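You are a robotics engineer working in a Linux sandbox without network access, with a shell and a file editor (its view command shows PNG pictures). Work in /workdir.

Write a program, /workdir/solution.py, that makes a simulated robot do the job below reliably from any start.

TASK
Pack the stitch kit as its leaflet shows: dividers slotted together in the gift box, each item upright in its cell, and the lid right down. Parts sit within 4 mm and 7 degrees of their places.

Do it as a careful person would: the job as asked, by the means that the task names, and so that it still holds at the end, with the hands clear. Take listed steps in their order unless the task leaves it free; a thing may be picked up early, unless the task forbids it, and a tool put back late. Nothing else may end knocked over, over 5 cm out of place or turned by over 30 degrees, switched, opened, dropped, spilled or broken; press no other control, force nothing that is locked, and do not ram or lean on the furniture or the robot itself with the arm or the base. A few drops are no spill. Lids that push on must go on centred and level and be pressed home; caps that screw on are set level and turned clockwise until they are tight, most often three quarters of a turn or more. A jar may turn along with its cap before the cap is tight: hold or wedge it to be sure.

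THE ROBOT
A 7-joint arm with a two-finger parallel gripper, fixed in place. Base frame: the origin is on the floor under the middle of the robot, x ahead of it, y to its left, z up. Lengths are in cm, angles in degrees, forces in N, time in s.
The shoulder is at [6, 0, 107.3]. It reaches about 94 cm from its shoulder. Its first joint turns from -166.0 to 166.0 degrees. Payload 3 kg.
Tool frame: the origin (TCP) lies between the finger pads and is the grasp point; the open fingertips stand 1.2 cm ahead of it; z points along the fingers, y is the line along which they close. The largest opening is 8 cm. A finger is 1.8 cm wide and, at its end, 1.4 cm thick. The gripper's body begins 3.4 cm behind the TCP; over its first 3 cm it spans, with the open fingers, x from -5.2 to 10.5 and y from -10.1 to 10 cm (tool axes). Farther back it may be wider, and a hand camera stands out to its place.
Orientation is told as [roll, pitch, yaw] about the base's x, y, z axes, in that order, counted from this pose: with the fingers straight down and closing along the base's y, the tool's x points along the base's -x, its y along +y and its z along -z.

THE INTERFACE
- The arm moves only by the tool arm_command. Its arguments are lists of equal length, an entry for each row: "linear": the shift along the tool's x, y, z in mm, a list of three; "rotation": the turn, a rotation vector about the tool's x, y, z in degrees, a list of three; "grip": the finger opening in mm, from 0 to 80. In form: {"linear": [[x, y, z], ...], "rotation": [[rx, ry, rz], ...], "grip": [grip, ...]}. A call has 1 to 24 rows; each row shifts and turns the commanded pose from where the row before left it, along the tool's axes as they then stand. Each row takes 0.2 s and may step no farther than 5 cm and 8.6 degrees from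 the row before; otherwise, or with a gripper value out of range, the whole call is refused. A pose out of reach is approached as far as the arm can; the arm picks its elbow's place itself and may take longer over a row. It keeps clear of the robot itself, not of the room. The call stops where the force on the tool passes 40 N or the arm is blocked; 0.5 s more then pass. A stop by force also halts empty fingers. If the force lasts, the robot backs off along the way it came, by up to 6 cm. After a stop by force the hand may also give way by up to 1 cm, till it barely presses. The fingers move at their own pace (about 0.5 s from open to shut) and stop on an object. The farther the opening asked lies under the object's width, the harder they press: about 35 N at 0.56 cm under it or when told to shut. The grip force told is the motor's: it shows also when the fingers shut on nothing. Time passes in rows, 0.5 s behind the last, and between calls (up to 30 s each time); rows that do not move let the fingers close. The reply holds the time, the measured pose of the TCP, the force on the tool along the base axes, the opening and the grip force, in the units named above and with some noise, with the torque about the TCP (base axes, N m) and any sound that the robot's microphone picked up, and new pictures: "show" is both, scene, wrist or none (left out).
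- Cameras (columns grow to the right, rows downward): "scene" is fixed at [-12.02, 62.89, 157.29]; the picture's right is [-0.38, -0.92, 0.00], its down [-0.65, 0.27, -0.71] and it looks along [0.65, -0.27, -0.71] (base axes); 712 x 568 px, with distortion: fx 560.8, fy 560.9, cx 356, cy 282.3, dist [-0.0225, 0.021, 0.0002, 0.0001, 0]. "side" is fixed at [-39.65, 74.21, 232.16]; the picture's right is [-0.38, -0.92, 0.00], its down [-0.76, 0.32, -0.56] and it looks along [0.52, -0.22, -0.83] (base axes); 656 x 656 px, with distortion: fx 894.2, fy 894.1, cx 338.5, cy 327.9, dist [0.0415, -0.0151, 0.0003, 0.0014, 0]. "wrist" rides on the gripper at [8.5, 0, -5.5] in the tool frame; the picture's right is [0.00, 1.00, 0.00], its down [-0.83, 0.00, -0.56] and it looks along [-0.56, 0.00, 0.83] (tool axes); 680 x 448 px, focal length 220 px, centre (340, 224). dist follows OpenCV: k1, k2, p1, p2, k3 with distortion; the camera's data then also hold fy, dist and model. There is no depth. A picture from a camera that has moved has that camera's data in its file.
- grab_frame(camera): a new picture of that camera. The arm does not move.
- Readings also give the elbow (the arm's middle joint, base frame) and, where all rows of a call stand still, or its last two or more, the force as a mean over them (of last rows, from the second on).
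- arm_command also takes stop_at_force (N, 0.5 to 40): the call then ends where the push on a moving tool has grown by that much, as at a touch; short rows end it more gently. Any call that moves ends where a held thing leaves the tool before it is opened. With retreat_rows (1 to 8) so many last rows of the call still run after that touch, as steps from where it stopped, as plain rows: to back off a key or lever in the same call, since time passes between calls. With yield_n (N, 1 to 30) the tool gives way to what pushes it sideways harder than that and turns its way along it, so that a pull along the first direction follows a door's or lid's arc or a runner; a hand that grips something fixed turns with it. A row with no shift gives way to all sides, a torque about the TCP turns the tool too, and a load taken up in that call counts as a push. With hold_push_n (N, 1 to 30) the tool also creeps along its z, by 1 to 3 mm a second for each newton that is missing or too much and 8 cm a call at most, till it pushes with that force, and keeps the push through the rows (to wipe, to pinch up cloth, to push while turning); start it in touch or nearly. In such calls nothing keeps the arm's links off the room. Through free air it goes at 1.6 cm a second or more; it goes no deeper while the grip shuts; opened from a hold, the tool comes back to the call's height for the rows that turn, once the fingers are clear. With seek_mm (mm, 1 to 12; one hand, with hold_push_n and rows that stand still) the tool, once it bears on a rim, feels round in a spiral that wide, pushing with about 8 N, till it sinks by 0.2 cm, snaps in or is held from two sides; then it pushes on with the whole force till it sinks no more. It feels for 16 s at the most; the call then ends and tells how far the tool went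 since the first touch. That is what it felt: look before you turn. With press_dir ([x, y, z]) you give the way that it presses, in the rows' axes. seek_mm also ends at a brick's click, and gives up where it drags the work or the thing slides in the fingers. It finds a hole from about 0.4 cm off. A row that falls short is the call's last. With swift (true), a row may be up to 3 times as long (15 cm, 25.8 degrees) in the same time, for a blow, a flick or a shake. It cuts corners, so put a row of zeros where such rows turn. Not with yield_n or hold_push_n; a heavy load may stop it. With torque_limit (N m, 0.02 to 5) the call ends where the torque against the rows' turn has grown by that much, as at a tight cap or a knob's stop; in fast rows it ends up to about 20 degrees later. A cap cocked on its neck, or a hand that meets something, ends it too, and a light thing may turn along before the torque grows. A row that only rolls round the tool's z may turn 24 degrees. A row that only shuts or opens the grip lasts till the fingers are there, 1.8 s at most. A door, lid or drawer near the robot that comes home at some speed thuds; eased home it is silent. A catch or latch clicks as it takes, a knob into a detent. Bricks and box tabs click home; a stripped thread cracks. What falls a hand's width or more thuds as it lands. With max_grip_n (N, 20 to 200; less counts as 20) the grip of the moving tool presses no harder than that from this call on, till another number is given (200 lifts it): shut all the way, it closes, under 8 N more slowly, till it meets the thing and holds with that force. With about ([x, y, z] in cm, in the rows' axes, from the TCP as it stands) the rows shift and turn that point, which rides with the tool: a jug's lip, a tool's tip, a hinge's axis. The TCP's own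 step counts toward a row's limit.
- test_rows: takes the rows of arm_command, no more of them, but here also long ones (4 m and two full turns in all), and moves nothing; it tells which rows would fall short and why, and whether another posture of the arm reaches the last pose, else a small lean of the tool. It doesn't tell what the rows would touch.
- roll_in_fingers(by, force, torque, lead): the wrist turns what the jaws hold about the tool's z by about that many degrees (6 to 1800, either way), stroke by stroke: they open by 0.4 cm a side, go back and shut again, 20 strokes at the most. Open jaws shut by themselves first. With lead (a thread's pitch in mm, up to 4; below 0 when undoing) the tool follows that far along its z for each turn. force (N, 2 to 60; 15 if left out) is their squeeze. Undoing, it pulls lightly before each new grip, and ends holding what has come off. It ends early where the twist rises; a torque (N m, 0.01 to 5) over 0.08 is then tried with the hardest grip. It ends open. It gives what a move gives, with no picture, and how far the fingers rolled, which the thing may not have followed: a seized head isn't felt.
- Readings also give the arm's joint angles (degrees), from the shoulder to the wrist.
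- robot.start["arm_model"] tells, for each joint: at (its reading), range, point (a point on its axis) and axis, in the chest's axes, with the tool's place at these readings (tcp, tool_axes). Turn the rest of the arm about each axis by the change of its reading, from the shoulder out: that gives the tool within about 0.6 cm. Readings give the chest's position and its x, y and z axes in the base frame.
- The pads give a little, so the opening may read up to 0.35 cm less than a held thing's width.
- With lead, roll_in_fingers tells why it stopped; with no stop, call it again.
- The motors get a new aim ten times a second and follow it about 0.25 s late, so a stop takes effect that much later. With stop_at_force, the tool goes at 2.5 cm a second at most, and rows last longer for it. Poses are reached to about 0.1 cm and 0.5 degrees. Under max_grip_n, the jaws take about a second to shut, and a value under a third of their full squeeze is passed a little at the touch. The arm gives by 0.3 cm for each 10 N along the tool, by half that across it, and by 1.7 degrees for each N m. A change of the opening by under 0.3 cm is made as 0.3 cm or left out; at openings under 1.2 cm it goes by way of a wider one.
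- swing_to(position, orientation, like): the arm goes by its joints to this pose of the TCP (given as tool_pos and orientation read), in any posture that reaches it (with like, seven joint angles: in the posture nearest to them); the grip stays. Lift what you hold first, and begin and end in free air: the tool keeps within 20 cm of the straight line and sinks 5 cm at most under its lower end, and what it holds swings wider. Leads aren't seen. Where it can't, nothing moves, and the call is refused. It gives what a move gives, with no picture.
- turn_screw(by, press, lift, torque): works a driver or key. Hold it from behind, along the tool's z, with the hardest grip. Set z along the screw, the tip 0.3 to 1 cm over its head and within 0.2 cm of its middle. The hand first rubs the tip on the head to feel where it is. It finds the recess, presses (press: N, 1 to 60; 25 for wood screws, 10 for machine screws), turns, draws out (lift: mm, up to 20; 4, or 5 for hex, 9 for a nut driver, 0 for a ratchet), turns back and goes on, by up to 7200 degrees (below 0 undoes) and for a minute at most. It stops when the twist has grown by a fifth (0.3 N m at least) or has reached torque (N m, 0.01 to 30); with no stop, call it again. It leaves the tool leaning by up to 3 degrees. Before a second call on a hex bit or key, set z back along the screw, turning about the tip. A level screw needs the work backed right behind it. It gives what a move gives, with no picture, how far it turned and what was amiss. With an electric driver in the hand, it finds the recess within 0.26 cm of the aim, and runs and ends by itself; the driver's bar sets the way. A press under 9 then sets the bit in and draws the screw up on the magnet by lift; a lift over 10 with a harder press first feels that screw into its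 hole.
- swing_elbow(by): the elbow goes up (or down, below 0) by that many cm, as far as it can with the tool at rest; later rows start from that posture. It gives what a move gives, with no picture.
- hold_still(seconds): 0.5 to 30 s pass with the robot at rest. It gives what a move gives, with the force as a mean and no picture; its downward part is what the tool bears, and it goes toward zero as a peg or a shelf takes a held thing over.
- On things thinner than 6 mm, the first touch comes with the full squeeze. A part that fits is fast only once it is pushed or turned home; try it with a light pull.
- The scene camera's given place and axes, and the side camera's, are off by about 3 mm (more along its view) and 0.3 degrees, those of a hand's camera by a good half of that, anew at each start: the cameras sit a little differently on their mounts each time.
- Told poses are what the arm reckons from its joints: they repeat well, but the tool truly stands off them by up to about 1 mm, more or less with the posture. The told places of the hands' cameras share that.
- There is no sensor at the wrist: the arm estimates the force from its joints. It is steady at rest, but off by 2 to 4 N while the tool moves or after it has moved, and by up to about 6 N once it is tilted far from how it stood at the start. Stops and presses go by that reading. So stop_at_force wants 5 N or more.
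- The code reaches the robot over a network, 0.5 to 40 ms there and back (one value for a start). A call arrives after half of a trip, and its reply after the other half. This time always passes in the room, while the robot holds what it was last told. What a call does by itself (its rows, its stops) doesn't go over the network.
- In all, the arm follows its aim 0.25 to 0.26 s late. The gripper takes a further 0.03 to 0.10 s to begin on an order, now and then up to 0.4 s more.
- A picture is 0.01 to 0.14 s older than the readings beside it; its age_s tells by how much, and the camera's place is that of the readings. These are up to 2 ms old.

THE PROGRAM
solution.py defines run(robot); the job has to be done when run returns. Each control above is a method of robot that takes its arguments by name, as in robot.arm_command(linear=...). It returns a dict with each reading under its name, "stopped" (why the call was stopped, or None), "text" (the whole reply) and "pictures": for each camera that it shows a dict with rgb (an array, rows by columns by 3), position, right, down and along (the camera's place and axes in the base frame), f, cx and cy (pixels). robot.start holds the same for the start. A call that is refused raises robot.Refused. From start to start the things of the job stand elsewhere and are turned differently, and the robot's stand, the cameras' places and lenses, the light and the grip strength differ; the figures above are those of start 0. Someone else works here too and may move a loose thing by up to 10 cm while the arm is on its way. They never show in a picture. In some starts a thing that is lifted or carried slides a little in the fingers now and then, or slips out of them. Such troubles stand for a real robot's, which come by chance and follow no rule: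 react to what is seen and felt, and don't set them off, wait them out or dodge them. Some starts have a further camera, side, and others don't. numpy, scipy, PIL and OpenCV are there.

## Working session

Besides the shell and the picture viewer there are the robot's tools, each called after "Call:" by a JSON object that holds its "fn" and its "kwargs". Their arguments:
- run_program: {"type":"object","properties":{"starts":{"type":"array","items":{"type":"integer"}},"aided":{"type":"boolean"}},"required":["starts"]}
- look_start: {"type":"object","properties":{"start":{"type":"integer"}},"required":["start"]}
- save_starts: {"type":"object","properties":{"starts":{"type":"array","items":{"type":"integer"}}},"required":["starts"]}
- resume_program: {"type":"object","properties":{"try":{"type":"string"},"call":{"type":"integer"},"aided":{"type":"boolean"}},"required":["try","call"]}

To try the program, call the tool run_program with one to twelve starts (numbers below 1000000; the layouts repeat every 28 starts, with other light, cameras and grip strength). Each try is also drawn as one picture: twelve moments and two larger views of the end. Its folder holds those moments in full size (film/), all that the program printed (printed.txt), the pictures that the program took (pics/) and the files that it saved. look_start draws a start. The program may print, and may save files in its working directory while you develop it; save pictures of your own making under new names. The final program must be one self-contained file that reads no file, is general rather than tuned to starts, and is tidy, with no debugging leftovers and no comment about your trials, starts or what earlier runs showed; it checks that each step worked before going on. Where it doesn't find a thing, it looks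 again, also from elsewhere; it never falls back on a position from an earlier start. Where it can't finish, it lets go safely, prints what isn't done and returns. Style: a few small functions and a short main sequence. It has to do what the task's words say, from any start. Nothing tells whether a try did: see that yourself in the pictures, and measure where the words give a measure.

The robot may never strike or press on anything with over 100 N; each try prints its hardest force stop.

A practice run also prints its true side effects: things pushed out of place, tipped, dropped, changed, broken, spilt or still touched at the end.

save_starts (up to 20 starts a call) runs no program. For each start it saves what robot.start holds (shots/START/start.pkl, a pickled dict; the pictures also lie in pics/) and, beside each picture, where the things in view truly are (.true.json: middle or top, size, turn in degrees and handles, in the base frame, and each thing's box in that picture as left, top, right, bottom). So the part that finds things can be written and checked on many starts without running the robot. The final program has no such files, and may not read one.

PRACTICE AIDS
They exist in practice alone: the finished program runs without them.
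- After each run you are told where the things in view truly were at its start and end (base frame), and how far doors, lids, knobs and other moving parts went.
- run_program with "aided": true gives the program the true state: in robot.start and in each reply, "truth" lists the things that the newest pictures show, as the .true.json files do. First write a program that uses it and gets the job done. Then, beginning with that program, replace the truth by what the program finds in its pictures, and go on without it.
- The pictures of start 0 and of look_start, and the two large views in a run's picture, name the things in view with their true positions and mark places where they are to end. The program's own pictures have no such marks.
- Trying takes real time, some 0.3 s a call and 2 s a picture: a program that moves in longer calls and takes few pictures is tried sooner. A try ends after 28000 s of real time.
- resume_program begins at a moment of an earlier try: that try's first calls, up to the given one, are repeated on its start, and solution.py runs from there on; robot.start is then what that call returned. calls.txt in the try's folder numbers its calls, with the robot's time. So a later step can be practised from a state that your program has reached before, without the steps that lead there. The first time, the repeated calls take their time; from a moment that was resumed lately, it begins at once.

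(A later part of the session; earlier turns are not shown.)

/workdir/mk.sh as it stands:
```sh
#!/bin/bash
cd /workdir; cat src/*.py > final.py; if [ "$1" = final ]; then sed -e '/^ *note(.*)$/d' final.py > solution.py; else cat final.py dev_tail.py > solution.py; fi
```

Call:
{"fn": "run_program", "kwargs": {"starts": [66,2,3], "aided": true}}

```text
start 66: the program ran to its end; ended at 260 s after 107 calls; force stops 0; side effects: none; picture: runs/033_start66/film.png
truly, at the start (base frame, cm): teal gift box middle [59.8, 38.5, 77.2], turned -45.0 degrees; long divider middle [50.2, 29.0, 76.4], turned -45.0 degrees; short divider middle [65.8, 19.8, 76.4], turned 45.0 degrees; short divider middle [69.4, 16.1, 76.4], turned 45.0 degrees; short divider middle [73.1, 12.4, 76.4], turned 45.0 degrees; short divider middle [76.8, 8.8, 76.4], turned 45.0 degrees; red thread spool middle [28.7, 58.3, 76.8], turned 143.0 degrees; yellow thread spool middle [31.1, 65.8, 76.8], turned 12.0 degrees; green thread spool middle [51.1, 64.1, 76.8], turned 136.0 degrees; blue thread spool middle [38.0, 68.8, 76.8], turned -76.0 degrees; purple thread spool middle [49.5, 52.7, 76.8], turned 149.0 degrees; black thread spool middle [42.6, 45.2, 76.8], turned 149.0 degrees; pink bead pot middle [43.1, 29.5, 76.7], turned 57.0 degrees; brass thimble middle [41.3, 50.6, 76.0], turned 65.0 degrees; orange tape measure middle [22.4, 52.0, 75.7], turned -81.0 degrees; silver pin tin middle [49.1, 72.0, 75.5], turned 142.0 degrees
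truly, at the end (base frame, cm): teal gift box middle [60.5, 39.2, 77.2], turned -46.0 degrees; long divider middle [60.5, 39.3, 76.8], turned -46.0 degrees; short divider middle [56.0, 43.9, 76.8], turned 44.0 degrees; short divider middle [64.9, 34.6, 76.8], turned 44.0 degrees; short divider middle [59.0, 40.8, 76.8], turned 44.0 degrees; short divider middle [61.9, 37.8, 76.8], turned 43.0 degrees; red thread spool middle [28.7, 58.3, 76.8], turned 143.0 degrees; yellow thread spool middle [31.1, 65.8, 76.8], turned 12.0 degrees; green thread spool middle [51.1, 64.1, 76.8], turned 136.0 degrees; blue thread spool middle [38.0, 68.8, 76.8], turned -76.0 degrees; purple thread spool middle [49.5, 52.7, 76.8], turned 149.0 degrees; black thread spool middle [42.6, 45.2, 76.8], turned 149.0 degrees; pink bead pot middle [43.1, 29.5, 76.7], turned 57.0 degrees; brass thimble middle [41.3, 50.6, 76.0], turned 65.0 degrees; orange tape measure middle [22.4, 52.0, 75.7], turned -81.0 degrees; silver pin tin middle [49.1, 72.1, 75.5], turned 143.0 degrees
dividers ok

start 2: the program ran to its end; ended at 244 s after 104 calls; force stops 0; side effects: none; picture: runs/033_start2/film.png
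truly, at the start (base frame, cm): teal gift box middle [59.8, 38.5, 77.2], turned -45.0 degrees; long divider middle [49.9, 28.6, 76.4], turned -44.0 degrees; short divider middle [65.6, 19.6, 76.4], turned 46.0 degrees; short divider middle [69.3, 15.9, 76.4], turned 46.0 degrees; short divider middle [73.0, 12.3, 76.4], turned 46.0 degrees; short divider middle [76.7, 8.7, 76.4], turned 46.0 degrees; red thread spool middle [40.2, 67.5, 76.8], turned -160.0 degrees; yellow thread spool middle [23.2, 54.8, 76.8], turned -149.0 degrees; green thread spool middle [35.7, 44.9, 76.8], turned 20.0 degrees; blue thread spool middle [74.7, 37.5, 76.8], turned -137.0 degrees; purple thread spool middle [32.1, 62.4, 76.8], turned 151.0 degrees; black thread spool middle [37.1, 60.7, 76.8], turned 127.0 degrees; pink bead pot middle [44.5, 57.7, 76.7], turned -177.0 degrees; brass thimble middle [51.5, 64.5, 76.0], turned 96.0 degrees; orange tape measure middle [25.2, 46.1, 75.7], turned 138.0 degrees; silver pin tin middle [41.3, 52.3, 75.7], turned 121.0 degrees
truly, at the end (base frame, cm): teal gift box middle [60.5, 39.0, 77.2], turned -45.0 degrees; long divider middle [60.5, 39.1, 76.8], turned -45.0 degrees; short divider middle [62.1, 37.5, 76.8], turned 44.0 degrees; short divider middle [65.1, 34.5, 76.8], turned 44.0 degrees; short divider middle [59.0, 40.6, 76.8], turned 45.0 degrees; short divider middle [56.0, 43.6, 76.8], turned 46.0 degrees; red thread spool middle [40.2, 67.5, 76.8], turned -160.0 degrees; yellow thread spool middle [23.2, 54.8, 76.8], turned -149.0 degrees; green thread spool middle [35.7, 44.9, 76.8], turned 20.0 degrees; blue thread spool middle [74.7, 37.5, 76.8], turned -137.0 degrees; purple thread spool middle [32.1, 62.4, 76.8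], turned 151.0 degrees; black thread spool middle [37.1, 60.7, 76.8], turned 127.0 degrees; pink bead pot middle [44.5, 57.7, 76.7], turned -177.0 degrees; brass thimble middle [51.5, 64.5, 76.0], turned 96.0 degrees; orange tape measure middle [25.2, 46.1, 75.7], turned 138.0 degrees; silver pin tin middle [41.3, 52.3, 75.7], turned 121.0 degrees
dividers ok

start 3: the program ran to its end; ended at 311 s after 130 calls; force stops 0; side effects: none; picture: runs/033_start3/film.png
truly, at the start (base frame, cm): teal gift box middle [52.7, 45.6, 77.2], turned -45.0 degrees; long divider middle [43.1, 36.1, 76.4], turned -45.0 degrees; short divider middle [58.7, 26.9, 76.4], turned 45.0 degrees; short divider middle [62.4, 23.2, 76.4], turned 45.0 degrees; short divider middle [66.0, 19.5, 76.4], turned 45.0 degrees; short divider middle [69.7, 15.8, 76.4], turned 45.0 degrees; red thread spool middle [55.5, 30.6, 76.8], turned -112.0 degrees; yellow thread spool middle [44.0, 29.8, 76.8], turned -172.0 degrees; green thread spool middle [31.6, 72.9, 76.8], turned 47.0 degrees; blue thread spool middle [43.8, 65.6, 76.8], turned 46.0 degrees; purple thread spool middle [33.0, 49.4, 76.8], turned -151.0 degrees; black thread spool middle [38.0, 70.9, 76.8], turned -90.0 degrees; pink bead pot middle [24.9, 69.4, 76.7], turned -133.0 degrees; brass thimble middle [37.1, 78.5, 76.0], turned 115.0 degrees; orange tape measure middle [17.7, 66.4, 75.7], turned 80.0 degrees; silver pin tin middle [36.0, 37.4, 75.7], turned 124.0 degrees
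truly, at the end (base frame, cm): teal gift box middle [53.7, 46.6, 77.2], turned -48.0 degrees; long divider middle [53.7, 46.6, 76.8], turned -48.0 degrees; short divider middle [58.0, 41.8, 76.8], turned 42.0 degrees; short divider middle [49.4, 51.4, 76.8], turned -138.0 degrees; short divider middle [52.3, 48.2, 76.8], turned 43.0 degrees; short divider middle [55.1, 45.0, 76.8], turned -138.0 degrees; red thread spool middle [55.5, 30.6, 76.8], turned -112.0 degrees; yellow thread spool middle [44.0, 29.8, 76.8], turned -172.0 degrees; green thread spool middle [31.6, 72.9, 76.8], turned 47.0 degrees; blue thread spool middle [43.8, 65.6, 76.8], turned 46.0 degrees; purple thread spool middle [33.0, 49.4, 76.8], turned -151.0 degrees; black thread spool middle [38.0, 70.9, 76.8], turned -90.0 degrees; pink bead pot middle [24.9, 69.4, 76.7], turned -133.0 degrees; brass thimble middle [37.1, 78.5, 76.0], turned 115.0 degrees; orange tape measure middle [17.8, 66.4, 75.7], turned 80.0 degrees; silver pin tin middle [36.0, 37.4, 75.7], turned 124.0 degrees
dividers ok
```

```bash
cd /workdir && for s in 66 2 3; do echo == $s; grep -E "TRIAL|held|slot|STOP|back out|put down|inspect|LOST|sound|gift box" runs/033_start$s/notes.txt | grep -v "gift box.*\[ *-\?0\.[01].* \+-\?0\.[01]" | cut -c1-200; done
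```

```text
== 66
[15] held long divider [-0.04  0.01  0.03 -0.   -0.3   0.06] 
[17] held long divider [ 0.    0.    0.02  0.   -0.07 -0.03] 
[17] follow gift box 0.73 [-0.    0.01  0.01  0.    0.   -0.02]
[20] STOP stopped in row 4: the force on the tool changed by as much as was asked; the commanded pose now lies on the row's line, as far along as the tool got F=[-1.2, 0.9, 0.8] z=[59.77, 38.56, 78.08
[20] slot 0.05 0.00 [-0.    0.04 -0.05 -0.1  -0.16  0.16]
[23] follow gift box 0.83 [ 0.   -0.01  0.01  0.   -0.    0.04]
[23] inspect long divider 0.54 [ 0.01  0.03 -0.03 -1.05 -0.01 -0.41]
[28] TRIAL 7 0 [2.62 0.   1.29 0.   0.   0.  ]
[29] held short divider [-0.  0.  0. -0. -0. -0.] 
[31] held short divider [0. 0. 0. 0. 0. 0.] 
[36] STOP stopped in row 5: the force on the tool changed by as much as was asked; the commanded pose now lies on the row's line, as far along as the tool got F=[-1.3, 0.8, 1.7] z=[57.44, 45.2, 78.2]
[36] slot 0.11 -0.15 [-0.01 -0.04 -0.11  0.1   0.    0.42]
[37] held short divider [ 0.  0. -0.  0.  0.  0.] 
[41] follow gift box 0.85 [ 0.   -0.   -0.   -0.   -0.   -0.01]
[41] inspect short divider 0.56 [ 0.06 -0.1   0.01  0.42  0.09  0.19]
[46] TRIAL 8 1 [ 2.61  0.    1.32  0.   -0.    0.  ]
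[47] held short divider [  0.27  -0.    -0.53   0.   -10.82  -0.05] SLID
[49] held short divider [-0.01  0.   -0.    0.   -0.    0.03] 
[54] slot 0.14 -0.04 [-0.05 -0.02 -0.15 -0.05  0.48 -0.26]
[57] inspect short divider 0.58 [ 0.1  -0.01 -0.03  0.96 -0.01 -0.2 ]
[62] TRIAL 10 0 [2.65 0.   1.39 0.   0.1  0.  ]
[63] held short divider [-0.  0. -0.  0.  0.  0.] 
[65] held short divider [-0.  0.  0.  0.  0.  0.] 
[67] STOP stopped in row 4: the force on the tool changed by as much as was asked; the commanded pose now lies on the row's line, as far along as the tool got F=[-1.8, 0.3, 2.5] z=[60.59, 42.45, 81.63
[67] slot 3.45 -0.04 [-0.12  0.03 -3.45  0.2  -0.8  -0.25]
[69] held short divider [ 0.37  0.   -0.01 -0.   -0.02  0.06] 
[70] STOP stopped in row 3: the force on the tool changed by as much as was asked; the commanded pose now lies on the row's line, as far along as the tool got F=[-1.3, 1.1, 0.6] z=[50.86, 23.43, 80.19
[70] put down short divider 2.38 0 [ 52.63  21.59  76.4   -0.     0.   134.96]
[80] held short divider [-0.04  0.01 -0.23 -0.01 -2.76  0.15] SLID
[80] follow gift box 0.70 [-0.03  0.25 -0.   -0.    0.   -0.6 ]
[82] held short divider [-0.03 -0.    0.   -0.   -0.05 -0.09] 
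[87] STOP stopped in row 5: the force on the tool changed by as much as was asked; the commanded pose now lies on the row's line, as far along as the tool got F=[-1.6, 1.6, 1.8] z=[60.73, 42.51, 78.34
[87] slot 0.06 -0.05 [ 0.02 -0.04 -0.06 -0.1   0.2   0.04]
[90] inspect short divider 0.59 [ 0.09  0.02 -0.03  1.47 -0.02  0.05]
[95] TRIAL 5 0 [ 2.55  0.    1.21  0.   -0.1   0.  ]
[96] held short divider [-0.  0.  0.  0. -0. -0.] 
[96] follow gift box 0.73 [-0.    0.04 -0.   -0.    0.   -0.03]
[98] held short divider [ 0.  0.  0. -0.  0.  0.] 
[103] slot -0.01 -0.06 [-0.09  0.05  0.01 -0.1  -0.   -0.05]
[106] inspect short divider 0.56 [ 0.15  0.09 -0.04  1.74 -0.02 -0.06]
== 2
[15] held long divider [-0. -0.  0.  0. -0.  0.] 
[17] held long divider [-0.09 -0.    0.07  0.   -0.18  0.2 ] 
[17] follow gift box 0.74 [ 0.    0.01 -0.01  0.   -0.   -0.18]
[20] slot 0.04 -0.00 [-0.02  0.02 -0.04 -0.1  -0.08  0.22]
[23] inspect long divider 0.56 [ 0.07 -0.02 -0.06 -1.62  0.07 -0.26]
[28] TRIAL 8 1 [ -2.64   0.     1.34  -0.16   0.   180.  ]
[29] held short divider [-0.19  0.01 -0.36  0.01  8.21  0.16] SLID
[31] held short divider [ 0.01  0.   -0.01  0.   -0.14 -0.07] 
[36] slot 0.04 -0.06 [-0.05 -0.05 -0.05  0.13  0.04 -0.22]
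[37] held short divider [-0.02 -0.    0.01 -0.   -0.01  0.05] 
[40] inspect short divider 0.60 [ 0.13 -0.01 -0.02  0.89 -0.02 -0.24]
[45] TRIAL 7 0 [ -2.67   0.     1.39  -0.31   0.   180.  ]
[46] held short divider [ 0.  0.  0.  0.  0. -0.] 
[48] held short divider [ 0.  0.  0. -0. -0. -0.] 
[51] STOP stopped in row 3: the force on the tool changed by as much as was asked; the commanded pose now lies on the row's line, as far along as the tool got F=[1.1, 1.3, 2.5] z=[66.61, 36.09, 80.61]
[52] slot 0.21 -0.06 [-0.12 -0.05 -0.21  0.3   0.3   0.18]
[55] inspect short divider 0.59 [ 0.09 -0.02 -0.04  0.57 -0.01 -0.37]
[60] TRIAL 10 0 [ -2.71   0.     1.38   0.    -0.   180.  ]
[61] held short divider [-0.  0.  0.  0.  0. -0.] 
[63] held short divider [ 0.  0.  0.  0.  0. -0.] 
[65] STOP stopped in row 3: the force on the tool changed by as much as was asked; the commanded pose now lies on the row's line, as far along as the tool got F=[1.2, 1.0, 3.3] z=[60.76, 42.37, 81.95]
[65] slot 3.76 -0.09 [-0.16  0.01 -3.76  0.1  -0.1  -0.03]
[67] held short divider [-0.29  0.01 -0.45  0.01 10.71  0.18] SLID
[69] STOP stopped in row 6: the force on the tool changed by as much as was asked; the commanded pose now lies on the row's line, as far along as the tool got F=[1.0, 3.0, 0.8] z=[48.72, 24.9, 77.81]
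[69] put down short divider 0.06 0 [ 46.76  26.87  76.4    0.    -0.   135.7 ]
[77] held short divider [ 0.    0.01 -0.18  0.    2.92  0.12] SLID
[79] held short divider [ 0.02  0.01  0.01 -0.   -0.   -0.05] 
[84] slot 0.06 -0.09 [-0.04 -0.02 -0.07 -0.01 -0.13  0.12]
[87] inspect short divider 0.59 [ 0.14 -0.02 -0.02  1.43 -0.01  0.25]
[92] TRIAL 5 0 [ 2.64  0.    1.26  0.   -0.    0.  ]
[93] held short divider [ 0.  0.  0. -0. -0. -0.] 
[95] held short divider [ 0.  0.  0.  0. -0.  0.] 
[95] follow gift box 0.60 [ 0.    0.07 -0.03 -0.    0.   -0.18]
[100] slot -0.01 -0.09 [-0.15 -0.03  0.01 -0.1   0.1   0.05]
[103] follow gift box 0.71 [ 0.    0.16  0.    0.   -0.   -0.66]
[103] inspect short divider 0.59 [ 0.08 -0.05  0.02  0.03 -0.02  0.83]
== 3
[15] held long divider [ 0. -0.  0. -0. -0. -0.] 
[17] held long divider [-0.02  0.    0.02  0.   -0.27 -0.02] 
[17] follow gift box 0.60 [-0.   -0.08 -0.01  0.    0.   -0.24]
[20] slot 0.03 0.00 [ 0.01  0.06 -0.03 -0.2  -0.27  0.27]
[24] follow gift box 0.80 [ 0.    0.   -0.   -0.    0.   -0.01]
[24] inspect long divider 0.66 [ 0.03  0.03  0.    0.12  0.05 -0.44]
[29] TRIAL 8 1 [ 2.6   0.    1.32  0.   -0.2   0.  ]
[30] held short divider [ 0.22 -0.   -0.25  0.   -6.47 -0.06] SLID
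[30] follow gift box 0.76 [ 0.   -0.01 -0.02 -0.    0.    0.02]
[32] held short divider [-0.01 -0.    0.    0.   -0.08  0.05] 
[38] slot 0.16 0.01 [-0.09  0.01 -0.17 -0.2  -0.05 -0.04]
[39] held short divider [-0.02  0.   -0.04  0.    0.44  0.09] 
[42] inspect short divider 0.54 [ 0.07 -0.02  0.01 -1.   -0.01 -0.04]
[47] TRIAL 5 0 [ -2.68   0.     1.21   0.31  -0.   180.  ]
[48] held short divider [ 0.  0.  0.  0. -0.  0.] 
[50] held short divider [-0.  0.  0.  0.  0. -0.] 
[50] follow gift box 0.59 [ 0.    0.21 -0.02 -0.    0.   -0.91]
[53] STOP stopped in row 4: the force on the tool changed by as much as was asked; the commanded pose now lies on the row's line, as far along as the tool got F=[0.3, -1.1, 1.4] z=[50.4, 52.36, 80.43]
[54] slot 0.43 -0.10 [-0.21  0.04 -0.43  0.    0.1   0.16]
[55] held short divider [ 0.  0.  0. -0. -0. -0.] 
[55] back out 0.57
[57] held short divider [-0.12  0.   -0.12 -0.    2.5  -0.04] SLID
[59] STOP stopped in row 5: the force on the tool changed by as much as was asked; the commanded pose now lies on the row's line, as far along as the tool got F=[0.5, -0.9, 1.2] z=[54.39, 19.82, 77.66
[59] put down short divider 0.10 2 [ 52.53  21.61  76.35   0.    -0.   134.98]
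[68] held short divider [ 0.03 -0.   -0.01  0.   -0.02 -0.03] 
[70] held short divider [-0.   -0.    0.01 -0.    0.1  -0.04] 
[75] slot 0.09 -0.07 [-0.1  -0.04 -0.09  0.2   0.18  0.35]
[78] follow gift box 0.64 [ 0.    0.04 -0.   -0.    0.   -0.33]
[78] inspect short divider 0.55 [ 0.11 -0.01  0.01 -0.32 -0.02 -0.14]
[83] TRIAL 7 0 [ -2.53   0.     1.29   0.16  -0.   180.  ]
[84] held short divider [ 0. -0.  0. -0. -0.  0.] 
[86] held short divider [ 0.  0.  0.  0. -0. -0.] 
[86] follow gift box 0.47 [ 0.    0.25  0.01 -0.    0.   -0.64]
[89] STOP stopped in row 3: the force on the tool changed by as much as was asked; the commanded pose now lies on the row's line, as far along as the tool got F=[0.5, -0.4, -0.1] z=[53.72, 49.53, 80.5
[90] slot 0.35 -0.05 [-0.18  0.02 -0.35  0.    0.1   0.07]
[93] follow gift box 0.72 [ 0.    0.34  0.03  0.   -0.   -0.72]
[93] inspect short divider 0.54 [ 0.07 -0.03  0.02  0.02 -0.02  0.72]
[98] TRIAL 10 0 [2.63 0.   1.34 0.   0.   0.  ]
[99] held short divider [ 0.  0.  0. -0. -0. -0.] 
[101] held short divider [ 0. -0.  0.  0.  0. -0.] 
[103] STOP stopped in row 3: the force on the tool changed by as much as was asked; the commanded pose now lies on the row's line, as far along as the tool got F=[-0.4, -1.6, 5.5] z=[57.0, 46.75, 81.8
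[103] slot 3.82 -0.05 [-0.17  0.06 -3.82  0.2  -0.6  -0.05]
[105] held short divider [ 0.22  0.01 -0.02  0.    0.02 -0.09] 
[107] STOP stopped in row 2: the force on the tool changed by as much as was asked; the commanded pose now lies on the row's line, as far along as the tool got F=[0.5, -0.4, 0.7] z=[54.24, 19.92, 78.9
[107] put down short divider 1.24 2 [ 52.53  21.61  76.35   0.     0.   -45.02]
[119] held short divider [-0.1   0.   -0.03 -0.   -0.28 -0.05] 
[121] held short divider [-0.01  0.    0.    0.   -0.01 -0.05] 
[126] STOP stopped in row 5: the force on the tool changed by as much as was asked; the commanded pose now lies on the row's line, as far along as the tool got F=[1.2, 0.8, 2.3] z=[57.0, 46.68, 78.17]
[126] slot 0.09 -0.04 [-0.03  0.04 -0.09 -0.2  -0.15 -0.23]
[129] inspect short divider 0.57 [ 0.03  0.02  0.02 -0.01 -0.01  0.14]
```

```bash
cd /workdir && cp -r src old/src_034 && ./mk.sh && awk 'length>120' final.py | grep -v "note(" | wc -l; awk 'length>125' final.py | grep -v "note(" | wc -l
```

```text
17
7
```

Call:
{"fn": "run_program", "kwargs": {"starts": [72,73,74,75,76,77,78,79,80,81,82,83], "aided": true}}

```text
start 72: the program ran to its end; ended at 600 s after 237 calls; force stops 0; side effects: none; picture: runs/034_start72/film.png
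truly, at the start (base frame, cm): teal gift box middle [49.2, 42.1, 77.2], turned -45.0 degrees; long divider middle [39.6, 32.5, 76.4], turned -45.0 degrees; short divider middle [55.2, 23.3, 76.4], turned 45.0 degrees; short divider middle [58.8, 19.6, 76.4], turned 45.0 degrees; short divider middle [62.5, 16.0, 76.4], turned 45.0 degrees; short divider middle [66.2, 12.3, 76.4], turned 45.0 degrees; red thread spool middle [15.8, 50.1, 76.8], turned -98.0 degrees; yellow thread spool middle [32.8, 33.7, 76.8], turned -35.0 degrees; green thread spool middle [26.5, 55.2, 76.8], turned -22.0 degrees; blue thread spool middle [37.8, 42.5, 76.8], turned -117.0 degrees; purple thread spool middle [25.5, 42.7, 76.8], turned -147.0 degrees; black thread spool middle [19.7, 68.4, 76.8], turned -58.0 degrees; pink bead pot middle [50.6, 29.3, 76.7], turned -107.0 degrees; brass thimble middle [47.5, 32.9, 76.0], turned 52.0 degrees; orange tape measure middle [9.9, 58.1, 75.7], turned 54.0 degrees; silver pin tin middle [13.9, 63.2, 75.7], turned -108.0 degrees
truly, at the end (base frame, cm): teal gift box middle [49.3, 42.2, 77.2], turned -46.0 degrees; long divider middle [49.4, 42.1, 76.8], turned -46.0 degrees; short divider middle [44.9, 46.8, 76.8], turned 45.0 degrees; short divider middle [53.8, 37.5, 76.8], turned 44.0 degrees; short divider middle [47.9, 43.7, 76.8], turned 44.0 degrees; short divider middle [50.9, 40.6, 76.8], turned 44.0 degrees; red thread spool middle [45.2, 50.4, 77.2], turned -128.0 degrees; yellow thread spool middle [48.3, 47.1, 77.2], turned -36.0 degrees; green thread spool middle [51.3, 44.1, 77.2], turned -52.0 degrees; blue thread spool middle [54.3, 41.0, 77.2], turned -117.0 degrees; purple thread spool middle [57.4, 37.9, 77.2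], turned -168.0 degrees; black thread spool middle [53.3, 34.1, 77.2], turned -88.0 degrees; pink bead pot middle [41.3, 46.5, 77.1], turned -93.0 degrees; brass thimble middle [47.2, 40.2, 76.4], turned 52.0 degrees; orange tape measure middle [50.4, 37.3, 76.1], turned 9.0 degrees; silver pin tin middle [44.4, 43.2, 76.1], turned -152.0 degrees
The kit is packed.

start 73: the program ran to its end; ended at 625 s after 255 calls; force stops 0; side effects: none; picture: runs/034_start73/film.png
truly, at the start (base frame, cm): teal gift box middle [63.3, 27.9, 77.2], turned -45.0 degrees; long divider middle [53.7, 18.4, 76.4], turned -45.0 degrees; short divider middle [69.3, 9.2, 76.4], turned 45.0 degrees; short divider middle [73.0, 5.5, 76.4], turned 45.0 degrees; short divider middle [76.7, 1.8, 76.4], turned 45.0 degrees; short divider middle [80.3, -1.9, 76.4], turned 45.0 degrees; red thread spool middle [35.3, 38.4, 76.8], turned -46.0 degrees; yellow thread spool middle [44.5, 60.4, 76.8], turned -126.0 degrees; green thread spool middle [28.7, 41.6, 76.8], turned 92.0 degrees; blue thread spool middle [60.5, 19.5, 76.8], turned 43.0 degrees; purple thread spool middle [47.2, 41.4, 76.8], turned -178.0 degrees; black thread spool middle [41.7, 56.7, 76.8], turned -141.0 degrees; pink bead pot middle [59.2, 49.0, 76.7], turned -128.0 degrees; brass thimble middle [49.0, 18.9, 76.0], turned -142.0 degrees; orange tape measure middle [37.0, 53.0, 75.7], turned -81.0 degrees; silver pin tin middle [32.0, 49.3, 75.7], turned 171.0 degrees
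truly, at the end (base frame, cm): teal gift box middle [63.5, 28.3, 77.2], turned -45.0 degrees; long divider middle [63.5, 28.3, 76.8], turned -46.0 degrees; short divider middle [62.0, 29.8, 76.8], turned 45.0 degrees; short divider middle [68.0, 23.7, 76.8], turned 44.0 degrees; short divider middle [65.0, 26.7, 76.8], turned 44.0 degrees; short divider middle [59.0, 32.8, 76.8], turned 45.0 degrees; red thread spool middle [59.4, 36.3, 77.2], turned -60.0 degrees; yellow thread spool middle [62.4, 33.2, 77.2], turned -141.0 degrees; green thread spool middle [65.4, 30.2, 77.2], turned 78.0 degrees; blue thread spool middle [68.4, 27.2, 77.2], turned 59.0 degrees; purple thread spool middle [71.5, 24.1, 77.2], turned -177.0 degrees; black thread spool middle [67.5, 20.1, 77.2], turned -156.0 degrees; pink bead pot middle [55.5, 32.5, 77.1], turned -127.0 degrees; brass thimble middle [61.5, 26.3, 76.4], turned -126.0 degrees; orange tape measure middle [64.5, 23.2, 76.1], turned -96.0 degrees; silver pin tin middle [58.4, 29.3, 76.1], turned 156.0 degrees
The kit is packed.

start 74: the program ran to its end; ended at 984 s after 371 calls; force stops 0; side effects: none; picture: runs/034_start74/film.png
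truly, at the start (base frame, cm): teal gift box middle [52.7, 31.5, 77.2], turned -45.0 degrees; long divider middle [43.1, 21.9, 76.4], turned -45.0 degrees; short divider middle [58.7, 12.7, 76.4], turned 45.0 degrees; short divider middle [62.4, 9.1, 76.4], turned 45.0 degrees; short divider middle [66.0, 5.4, 76.4], turned 45.0 degrees; short divider middle [69.7, 1.7, 76.4], turned 45.0 degrees; red thread spool middle [45.1, 65.9, 75.4], turned -39.0 degrees; yellow thread spool middle [25.4, 58.9, 76.8], turned 157.0 degrees; green thread spool middle [21.6, 43.6, 76.8], turned -80.0 degrees; blue thread spool middle [19.9, 53.4, 76.8], turned 27.0 degrees; purple thread spool middle [40.5, 55.4, 76.8], turned -180.0 degrees; black thread spool middle [41.2, 46.9, 76.8], turned 3.0 degrees; pink bead pot middle [35.9, 24.0, 76.7], turned 51.0 degrees; brass thimble middle [37.3, 63.2, 76.0], turned -147.0 degrees; orange tape measure middle [36.2, 43.3, 75.7], turned 53.0 degrees; silver pin tin middle [30.5, 36.9, 75.7], turned 149.0 degrees
truly, at the end (base frame, cm): teal gift box middle [43.3, 49.4, 77.2], turned -50.0 degrees; long divider middle [43.3, 49.4, 76.8], turned -50.0 degrees; short divider middle [44.7, 47.7, 76.8], turned -140.0 degrees; short divider middle [47.5, 44.5, 76.8], turned 40.0 degrees; short divider middle [42.0, 51.0, 76.8], turned 40.0 degrees; short divider middle [39.1, 54.4, 76.8], turned 40.0 degrees; red thread spool middle [39.9, 57.7, 77.2], turned 83.0 degrees; yellow thread spool middle [42.6, 54.5, 77.2], turned 127.0 degrees; green thread spool middle [45.4, 51.2, 77.2], turned -110.0 degrees; blue thread spool middle [48.1, 47.8, 77.2], turned -3.0 degrees; purple thread spool middle [50.9, 44.6, 77.2], turned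 124.0 degrees; black thread spool middle [46.8, 41.0, 77.2], turned -9.0 degrees; pink bead pot middle [35.7, 54.1, 77.1], turned -47.0 degrees; brass thimble middle [41.2, 47.6, 76.4], turned 168.0 degrees; orange tape measure middle [44.0, 44.3, 76.1], turned 48.0 degrees; silver pin tin middle [38.5, 50.8, 76.1], turned 134.0 degrees
The kit is packed.

start 75: the program ran to its end; ended at 556 s after 228 calls; force stops 0; side effects: none; picture: runs/034_start75/film.png
truly, at the start (base frame, cm): teal gift box middle [49.1, 35.0, 77.2], turned -45.0 degrees; long divider middle [39.6, 25.5, 76.4], turned -45.0 degrees; short divider middle [55.2, 16.3, 76.4], turned 45.0 degrees; short divider middle [58.8, 12.6, 76.4], turned 45.0 degrees; short divider middle [62.5, 8.9, 76.4], turned 45.0 degrees; short divider middle [66.2, 5.2, 76.4], turned 45.0 degrees; red thread spool middle [36.4, 56.5, 76.8], turned -180.0 degrees; yellow thread spool middle [25.0, 35.8, 76.8], turned 134.0 degrees; green thread spool middle [13.6, 55.0, 76.8], turned -45.0 degrees; blue thread spool middle [31.7, 39.7, 76.8], turned 164.0 degrees; purple thread spool middle [38.6, 50.8, 76.8], turned 164.0 degrees; black thread spool middle [26.7, 44.7, 76.8], turned 42.0 degrees; pink bead pot middle [41.4, 29.7, 76.7], turned -137.0 degrees; brass thimble middle [29.5, 57.9, 76.0], turned 56.0 degrees; orange tape measure middle [39.3, 64.6, 75.7], turned 134.0 degrees; silver pin tin middle [12.6, 46.1, 75.7], turned 135.0 degrees
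truly, at the end (base frame, cm): teal gift box middle [49.2, 35.1, 77.2], turned -45.0 degrees; long divider middle [49.3, 35.1, 76.8], turned -45.0 degrees; short divider middle [44.7, 39.7, 76.8], turned 45.0 degrees; short divider middle [53.9, 30.5, 76.8], turned 45.0 degrees; short divider middle [47.7, 36.6, 76.8], turned 45.0 degrees; short divider middle [50.8, 33.5, 76.8], turned 44.0 degrees; red thread spool middle [45.2, 43.1, 77.2], turned 165.0 degrees; yellow thread spool middle [48.3, 40.0, 77.2], turned 120.0 degrees; green thread spool middle [51.3, 36.9, 77.2], turned -90.0 degrees; blue thread spool middle [54.2, 33.9, 77.2], turned 149.0 degrees; purple thread spool middle [57.3, 30.8, 77.2], turned 149.0 degrees; black thread spool middle [53.3, 26.9, 77.2], turned 27.0 degrees; pink bead pot middle [41.3, 39.2, 77.1], turned -136.0 degrees; brass thimble middle [47.3, 33.0, 76.4], turned 26.0 degrees; orange tape measure middle [50.3, 30.1, 76.1], turned 120.0 degrees; silver pin tin middle [44.3, 36.1, 76.1], turned 104.0 degrees
The kit is packed.

start 76: the program ran to its end; ended at 573 s after 238 calls; force stops 0; side effects: none; picture: runs/034_start76/film.png
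truly, at the start (base frame, cm): teal gift box middle [56.2, 35.0, 77.2], turned -45.0 degrees; long divider middle [46.7, 25.4, 76.4], turned -45.0 degrees; short divider middle [62.2, 16.3, 76.4], turned 45.0 degrees; short divider middle [65.9, 12.6, 76.4], turned 45.0 degrees; short divider middle [69.6, 8.9, 76.4], turned 45.0 degrees; short divider middle [73.3, 5.2, 76.4], turned 45.0 degrees; red thread spool middle [29.9, 63.9, 76.8], turned -131.0 degrees; yellow thread spool middle [41.3, 47.5, 76.8], turned 12.0 degrees; green thread spool middle [40.5, 61.2, 76.8], turned -109.0 degrees; blue thread spool middle [40.1, 25.9, 76.8], turned -122.0 degrees; purple thread spool middle [34.5, 34.8, 76.8], turned 63.0 degrees; black thread spool middle [26.1, 57.2, 76.8], turned -80.0 degrees; pink bead pot middle [43.9, 66.8, 76.7], turned -44.0 degrees; brass thimble middle [49.6, 29.8, 76.0], turned 60.0 degrees; orange tape measure middle [21.9, 46.7, 75.7], turned 87.0 degrees; silver pin tin middle [46.9, 59.7, 75.7], turned 52.0 degrees
truly, at the end (base frame, cm): teal gift box middle [56.5, 35.1, 77.2], turned -45.0 degrees; long divider middle [56.5, 35.2, 76.8], turned -45.0 degrees; short divider middle [61.1, 30.6, 76.8], turned 45.0 degrees; short divider middle [52.0, 39.7, 76.8], turned 46.0 degrees; short divider middle [54.9, 36.7, 76.8], turned 45.0 degrees; short divider middle [57.9, 33.7, 76.8], turned 45.0 degrees; red thread spool middle [52.3, 43.1, 77.2], turned -161.0 degrees; yellow thread spool middle [55.4, 40.1, 77.2], turned -3.0 degrees; green thread spool middle [58.5, 37.2, 77.2], turned -124.0 degrees; blue thread spool middle [61.5, 34.1, 77.2], turned -106.0 degrees; purple thread spool middle [64.5, 31.0, 77.2], turned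 62.0 degrees; black thread spool middle [60.6, 27.0, 77.2], turned -100.0 degrees; pink bead pot middle [48.5, 39.4, 77.1], turned -59.0 degrees; brass thimble middle [54.6, 33.2, 76.4], turned 75.0 degrees; orange tape measure middle [57.6, 30.2, 76.1], turned 57.0 degrees; silver pin tin middle [51.5, 36.2, 76.1], turned 37.0 degrees
The kit is packed.

start 77: the program ran to its end; ended at 665 s after 263 calls; force stops 0; side effects: none; picture: runs/034_start77/film.png
truly, at the start (base frame, cm): teal gift box middle [52.7, 38.5, 77.2], turned -45.0 degrees; long divider middle [43.1, 29.0, 76.4], turned -45.0 degrees; short divider middle [58.7, 19.8, 76.4], turned 45.0 degrees; short divider middle [62.4, 16.1, 76.4], turned 45.0 degrees; short divider middle [66.0, 12.4, 76.4], turned 45.0 degrees; short divider middle [69.7, 8.8, 76.4], turned 45.0 degrees; red thread spool middle [36.9, 28.3, 76.8], turned 40.0 degrees; yellow thread spool middle [24.4, 44.6, 76.8], turned 12.0 degrees; green thread spool middle [19.0, 59.0, 76.8], turned 120.0 degrees; blue thread spool middle [28.2, 64.5, 76.8], turned 153.0 degrees; purple thread spool middle [35.8, 54.2, 76.8], turned -70.0 degrees; black thread spool middle [43.6, 66.7, 76.8], turned 179.0 degrees; pink bead pot middle [37.8, 68.4, 76.7], turned 150.0 degrees; brass thimble middle [30.2, 53.5, 76.0], turned -110.0 degrees; orange tape measure middle [14.9, 54.7, 75.7], turned 112.0 degrees; silver pin tin middle [25.3, 69.2, 75.4], turned 35.0 degrees
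truly, at the end (base frame, cm): teal gift box middle [52.9, 38.6, 77.2], turned -45.0 degrees; long divider middle [52.9, 38.6, 76.8], turned -46.0 degrees; short divider middle [57.4, 34.0, 76.8], turned 45.0 degrees; short divider middle [48.4, 43.2, 76.8], turned 45.0 degrees; short divider middle [54.4, 37.0, 76.8], turned 45.0 degrees; short divider middle [51.4, 40.1, 76.8], turned 45.0 degrees; red thread spool middle [48.8, 46.6, 77.2], turned 40.0 degrees; yellow thread spool middle [51.9, 43.5, 77.2], turned -18.0 degrees; green thread spool middle [54.8, 40.5, 77.2], turned -43.0 degrees; blue thread spool middle [57.9, 37.5, 77.2], turned 124.0 degrees; purple thread spool middle [60.9, 34.4, 77.2], turned -79.0 degrees; black thread spool middle [56.9, 30.6, 77.2], turned 164.0 degrees; pink bead pot middle [45.0, 42.9, 77.1], turned 135.0 degrees; brass thimble middle [50.9, 36.7, 76.4], turned -125.0 degrees; orange tape measure middle [54.0, 33.7, 76.1], turned 88.0 degrees; silver pin tin middle [47.9, 39.7, 76.1], turned -59.0 degrees
The kit is packed.

start 78: the program ran to its end; ended at 611 s after 248 calls; force stops 0; side effects: none; picture: runs/034_start78/film.png
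truly, at the start (base frame, cm): teal gift box middle [56.2, 42.1, 77.2], turned -45.0 degrees; long divider middle [46.7, 32.5, 76.4], turned -45.0 degrees; short divider middle [62.2, 23.3, 76.4], turned 45.0 degrees; short divider middle [65.9, 19.7, 76.4], turned 45.0 degrees; short divider middle [69.6, 16.0, 76.4], turned 45.0 degrees; short divider middle [73.3, 12.3, 76.4], turned 45.0 degrees; red thread spool middle [49.8, 24.6, 76.8], turned -118.0 degrees; yellow thread spool middle [32.2, 66.0, 76.8], turned -130.0 degrees; green thread spool middle [35.3, 56.4, 76.8], turned 69.0 degrees; blue thread spool middle [29.4, 58.3, 76.8], turned -40.0 degrees; purple thread spool middle [33.4, 41.5, 76.8], turned 23.0 degrees; black thread spool middle [38.5, 60.2, 76.8], turned 44.0 degrees; pink bead pot middle [40.0, 67.5, 76.7], turned -77.0 degrees; brass thimble middle [55.2, 18.2, 76.0], turned -23.0 degrees; orange tape measure middle [37.7, 50.0, 75.7], turned 72.0 degrees; silver pin tin middle [27.6, 46.5, 75.7], turned 52.0 degrees
truly, at the end (base frame, cm): teal gift box middle [56.3, 41.9, 77.2], turned -45.0 degrees; long divider middle [56.3, 41.9, 76.8], turned -45.0 degrees; short divider middle [57.8, 40.4, 76.8], turned 45.0 degrees; short divider middle [60.9, 37.4, 76.8], turned 46.0 degrees; short divider middle [54.8, 43.4, 76.8], turned 45.0 degrees; short divider middle [51.7, 46.5, 76.8], turned 45.0 degrees; red thread spool middle [52.1, 49.9, 77.2], turned -139.0 degrees; yellow thread spool middle [55.2, 46.9, 77.2], turned -160.0 degrees; green thread spool middle [58.3, 43.8, 77.2], turned 54.0 degrees; blue thread spool middle [61.3, 40.9, 77.2], turned -70.0 degrees; purple thread spool middle [64.4, 37.9, 77.2], turned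 9.0 degrees; black thread spool middle [60.4, 33.8, 77.2], turned 29.0 degrees; pink bead pot middle [48.2, 46.1, 77.1], turned -91.0 degrees; brass thimble middle [54.3, 39.9, 76.4], turned 7.0 degrees; orange tape measure middle [57.4, 36.9, 76.1], turned 57.0 degrees; silver pin tin middle [51.3, 43.0, 76.1], turned 37.0 degrees
The kit is packed.

start 79: the program ran to its end; ended at 582 s after 240 calls; force stops 0; side effects: none; picture: runs/034_start79/film.png
truly, at the start (base frame, cm): teal gift box middle [59.8, 38.5, 77.2], turned -45.0 degrees; long divider middle [50.2, 29.0, 76.4], turned -45.0 degrees; short divider middle [65.8, 19.8, 76.4], turned 45.0 degrees; short divider middle [69.4, 16.1, 76.4], turned 45.0 degrees; short divider middle [73.1, 12.4, 76.4], turned 45.0 degrees; short divider middle [76.8, 8.8, 76.4], turned 45.0 degrees; red thread spool middle [42.0, 62.9, 76.8], turned -17.0 degrees; yellow thread spool middle [46.2, 40.2, 76.8], turned -133.0 degrees; green thread spool middle [52.9, 67.0, 76.8], turned 55.0 degrees; blue thread spool middle [48.7, 24.3, 76.8], turned -159.0 degrees; purple thread spool middle [41.2, 33.1, 76.8], turned 116.0 degrees; black thread spool middle [31.1, 56.6, 76.8], turned 124.0 degrees; pink bead pot middle [75.4, 40.0, 76.7], turned -118.0 degrees; brass thimble middle [45.0, 50.5, 76.0], turned 43.0 degrees; orange tape measure middle [38.9, 68.7, 75.7], turned -21.0 degrees; silver pin tin middle [54.0, 31.0, 75.7], turned -125.0 degrees
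truly, at the end (base frame, cm): teal gift box middle [59.6, 38.6, 77.2], turned -46.0 degrees; long divider middle [59.7, 38.6, 76.8], turned -45.0 degrees; short divider middle [55.2, 43.2, 76.8], turned 45.0 degrees; short divider middle [61.1, 37.1, 76.8], turned 44.0 degrees; short divider middle [58.2, 40.2, 76.8], turned 45.0 degrees; short divider middle [64.2, 34.0, 76.8], turned 45.0 degrees; red thread spool middle [55.6, 46.7, 77.2], turned -32.0 degrees; yellow thread spool middle [58.6, 43.6, 77.2], turned -133.0 degrees; green thread spool middle [61.6, 40.5, 77.2], turned 40.0 degrees; blue thread spool middle [64.5, 37.3, 77.2], turned -147.0 degrees; purple thread spool middle [67.8, 34.4, 77.2], turned 116.0 degrees; black thread spool middle [63.7, 30.6, 77.2], turned 110.0 degrees; pink bead pot middle [51.6, 42.8, 77.1], turned -103.0 degrees; brass thimble middle [57.6, 36.6, 76.4], turned 42.0 degrees; orange tape measure middle [60.7, 33.6, 76.1], turned -36.0 degrees; silver pin tin middle [54.5, 39.7, 76.1], turned -110.0 degrees
The kit is packed.

start 80: the program ran to its end; ended at 556 s after 233 calls; force stops 0; side effects: none; picture: runs/034_start80/film.png
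truly, at the start (base frame, cm): teal gift box middle [56.2, 27.9, 77.2], turned -45.0 degrees; long divider middle [46.7, 18.4, 76.4], turned -45.0 degrees; short divider middle [62.2, 9.2, 76.4], turned 45.0 degrees; short divider middle [65.9, 5.5, 76.4], turned 45.0 degrees; short divider middle [69.6, 1.8, 76.4], turned 45.0 degrees; short divider middle [73.3, -1.8, 76.4], turned 45.0 degrees; red thread spool middle [36.4, 36.4, 76.8], turned 131.0 degrees; yellow thread spool middle [28.6, 40.3, 76.8], turned 29.0 degrees; green thread spool middle [34.6, 55.4, 76.8], turned 62.0 degrees; blue thread spool middle [40.6, 45.3, 76.8], turned 109.0 degrees; purple thread spool middle [31.7, 28.7, 76.8], turned 167.0 degrees; black thread spool middle [38.1, 58.6, 76.8], turned -132.0 degrees; pink bead pot middle [44.1, 57.3, 76.7], turned -1.0 degrees; brass thimble middle [20.2, 38.6, 76.0], turned 144.0 degrees; orange tape measure middle [26.1, 48.3, 75.7], turned -71.0 degrees; silver pin tin middle [33.4, 43.6, 75.7], turned -62.0 degrees
truly, at the end (base frame, cm): teal gift box middle [56.5, 28.2, 77.2], turned -46.0 degrees; long divider middle [56.5, 28.2, 76.8], turned -46.0 degrees; short divider middle [58.1, 26.7, 76.8], turned 44.0 degrees; short divider middle [61.1, 23.6, 76.8], turned 44.0 degrees; short divider middle [55.0, 29.7, 76.8], turned 45.0 degrees; short divider middle [52.0, 32.8, 76.8], turned 45.0 degrees; red thread spool middle [52.5, 36.3, 77.2], turned 130.0 degrees; yellow thread spool middle [55.4, 33.2, 77.2], turned 14.0 degrees; green thread spool middle [58.5, 30.1, 77.2], turned 47.0 degrees; blue thread spool middle [61.5, 27.1, 77.2], turned 95.0 degrees; purple thread spool middle [64.4, 24.0, 77.2], turned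 167.0 degrees; black thread spool middle [60.4, 20.0, 77.2], turned -147.0 degrees; pink bead pot middle [48.6, 32.4, 77.1], turned -16.0 degrees; brass thimble middle [54.5, 26.2, 76.4], turned 114.0 degrees; orange tape measure middle [57.5, 23.1, 76.1], turned -102.0 degrees; silver pin tin middle [51.6, 29.3, 76.1], turned -77.0 degrees
The kit is packed.

start 81: the program ran to its end; ended at 571 s after 237 calls; force stops 0; side effects: none; picture: runs/034_start81/film.png
truly, at the start (base frame, cm): teal gift box middle [56.2, 27.9, 77.2], turned -45.0 degrees; long divider middle [46.7, 18.4, 76.4], turned -45.0 degrees; short divider middle [62.2, 9.2, 76.4], turned 45.0 degrees; short divider middle [65.9, 5.5, 76.4], turned 45.0 degrees; short divider middle [69.6, 1.8, 76.4], turned 45.0 degrees; short divider middle [73.3, -1.9, 76.4], turned 45.0 degrees; red thread spool middle [46.5, 47.3, 76.8], turned 73.0 degrees; yellow thread spool middle [26.0, 58.7, 75.4], turned 49.0 degrees; green thread spool middle [33.0, 31.7, 76.8], turned -27.0 degrees; blue thread spool middle [41.3, 31.1, 76.8], turned 83.0 degrees; purple thread spool middle [47.2, 55.4, 76.8], turned 76.0 degrees; black thread spool middle [35.9, 24.4, 76.8], turned -74.0 degrees; pink bead pot middle [21.1, 48.1, 76.7], turned -22.0 degrees; brass thimble middle [33.3, 57.3, 76.0], turned 37.0 degrees; orange tape measure middle [37.6, 51.3, 75.7], turned 134.0 degrees; silver pin tin middle [27.0, 34.1, 75.7], turned -37.0 degrees
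truly, at the end (base frame, cm): teal gift box middle [56.2, 28.1, 77.2], turned -45.0 degrees; long divider middle [56.2, 28.1, 76.8], turned -45.0 degrees; short divider middle [51.7, 32.7, 76.8], turned 45.0 degrees; short divider middle [60.8, 23.6, 76.8], turned 45.0 degrees; short divider middle [54.8, 29.7, 76.8], turned 45.0 degrees; short divider middle [57.7, 26.7, 76.8], turned 44.0 degrees; red thread spool middle [52.2, 36.2, 77.2], turned 73.0 degrees; yellow thread spool middle [55.1, 33.1, 77.2], turned -5.0 degrees; green thread spool middle [58.2, 30.0, 77.2], turned -27.0 degrees; blue thread spool middle [61.2, 27.0, 77.2], turned 84.0 degrees; purple thread spool middle [64.2, 23.9, 77.2], turned 61.0 degrees; black thread spool middle [60.3, 20.0, 77.2], turned -75.0 degrees; pink bead pot middle [48.2, 32.3, 77.1], turned -53.0 degrees; brass thimble middle [54.2, 26.1, 76.4], turned 22.0 degrees; orange tape measure middle [57.3, 23.1, 76.1], turned 119.0 degrees; silver pin tin middle [51.2, 29.2, 76.1], turned -52.0 degrees
The kit is packed.

start 82: the program ran to its end; ended at 652 s after 277 calls; force stops 0; side effects: none; picture: runs/034_start82/film.png
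truly, at the start (base frame, cm): teal gift box middle [63.3, 35.0, 77.2], turned -45.0 degrees; long divider middle [53.7, 25.5, 76.4], turned -45.0 degrees; short divider middle [69.3, 16.3, 76.4], turned 45.0 degrees; short divider middle [73.0, 12.6, 76.4], turned 45.0 degrees; short divider middle [76.7, 8.9, 76.4], turned 45.0 degrees; short divider middle [80.3, 5.2, 76.4], turned 45.0 degrees; red thread spool middle [50.9, 58.0, 76.8], turned -102.0 degrees; yellow thread spool middle [57.4, 59.0, 76.8], turned -14.0 degrees; green thread spool middle [39.5, 33.2, 76.8], turned -43.0 degrees; blue thread spool middle [29.1, 61.6, 75.4], turned 39.0 degrees; purple thread spool middle [56.8, 52.5, 76.8], turned -120.0 degrees; black thread spool middle [52.8, 32.8, 76.8], turned 96.0 degrees; pink bead pot middle [35.9, 68.9, 75.5], turned 47.0 degrees; brass thimble middle [27.6, 51.8, 76.0], turned 83.0 degrees; orange tape measure middle [35.4, 45.4, 75.7], turned -114.0 degrees; silver pin tin middle [47.7, 62.3, 75.7], turned -63.0 degrees
truly, at the end (base frame, cm): teal gift box middle [63.2, 35.2, 77.2], turned -45.0 degrees; long divider middle [63.2, 35.2, 76.8], turned -45.0 degrees; short divider middle [67.7, 30.7, 76.8], turned 45.0 degrees; short divider middle [58.7, 39.8, 76.8], turned 45.0 degrees; short divider middle [61.7, 36.8, 76.8], turned 45.0 degrees; short divider middle [64.7, 33.7, 76.8], turned 45.0 degrees; red thread spool middle [59.1, 43.3, 77.2], turned -102.0 degrees; yellow thread spool middle [62.1, 40.2, 77.2], turned -14.0 degrees; green thread spool middle [65.2, 37.2, 77.2], turned -44.0 degrees; blue thread spool middle [68.1, 34.1, 77.2], turned -61.0 degrees; purple thread spool middle [71.2, 31.1, 77.2], turned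 -120.0 degrees; black thread spool middle [67.3, 27.0, 77.2], turned 110.0 degrees; pink bead pot middle [55.2, 39.4, 77.1], turned -126.0 degrees; brass thimble middle [61.2, 33.1, 76.4], turned 67.0 degrees; orange tape measure middle [64.3, 30.2, 76.1], turned -129.0 degrees; silver pin tin middle [58.2, 36.3, 76.1], turned -79.0 degrees
The kit is packed.

start 83: the program ran to its end; ended at 722 s after 295 calls; force stops 0; side effects: none; picture: runs/034_start83/film.png
truly, at the start (base frame, cm): teal gift box middle [56.2, 35.0, 77.2], turned -45.0 degrees; long divider middle [46.7, 25.4, 76.4], turned -45.0 degrees; short divider middle [62.2, 16.3, 76.4], turned 45.0 degrees; short divider middle [65.9, 12.6, 76.4], turned 45.0 degrees; short divider middle [69.6, 8.9, 76.4], turned 45.0 degrees; short divider middle [73.3, 5.2, 76.4], turned 45.0 degrees; red thread spool middle [48.9, 68.0, 75.4], turned 133.0 degrees; yellow thread spool middle [48.5, 54.4, 76.8], turned -176.0 degrees; green thread spool middle [27.8, 48.3, 76.8], turned 92.0 degrees; blue thread spool middle [51.3, 15.8, 76.8], turned 152.0 degrees; purple thread spool middle [33.5, 57.4, 76.8], turned 51.0 degrees; black thread spool middle [35.0, 68.2, 76.8], turned 103.0 degrees; pink bead pot middle [39.5, 64.6, 76.7], turned -47.0 degrees; brass thimble middle [22.8, 54.4, 76.0], turned 88.0 degrees; orange tape measure middle [32.3, 36.3, 75.7], turned -97.0 degrees; silver pin tin middle [39.8, 24.2, 75.5], turned 6.0 degrees
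truly, at the end (base frame, cm): teal gift box middle [56.3, 35.2, 77.2], turned -45.0 degrees; long divider middle [56.3, 35.2, 76.8], turned -45.0 degrees; short divider middle [51.8, 39.8, 76.8], turned 46.0 degrees; short divider middle [60.9, 30.7, 76.8], turned 45.0 degrees; short divider middle [57.8, 33.7, 76.8], turned 45.0 degrees; short divider middle [54.8, 36.7, 76.8], turned 47.0 degrees; red thread spool middle [52.1, 43.2, 77.2], turned 93.0 degrees; yellow thread spool middle [55.2, 40.2, 77.2], turned -176.0 degrees; green thread spool middle [58.2, 37.1, 77.2], turned 79.0 degrees; blue thread spool middle [61.2, 34.1, 77.2], turned -178.0 degrees; purple thread spool middle [64.3, 31.1, 77.2], turned 36.0 degrees; black thread spool middle [60.4, 27.1, 77.2], turned 88.0 degrees; pink bead pot middle [48.2, 39.3, 77.1], turned -146.0 degrees; brass thimble middle [54.3, 33.2, 76.4], turned 58.0 degrees; orange tape measure middle [57.3, 30.2, 76.1], turned -111.0 degrees; silver pin tin middle [51.3, 36.3, 76.1], turned 8.0 degrees
The kit is packed.
```

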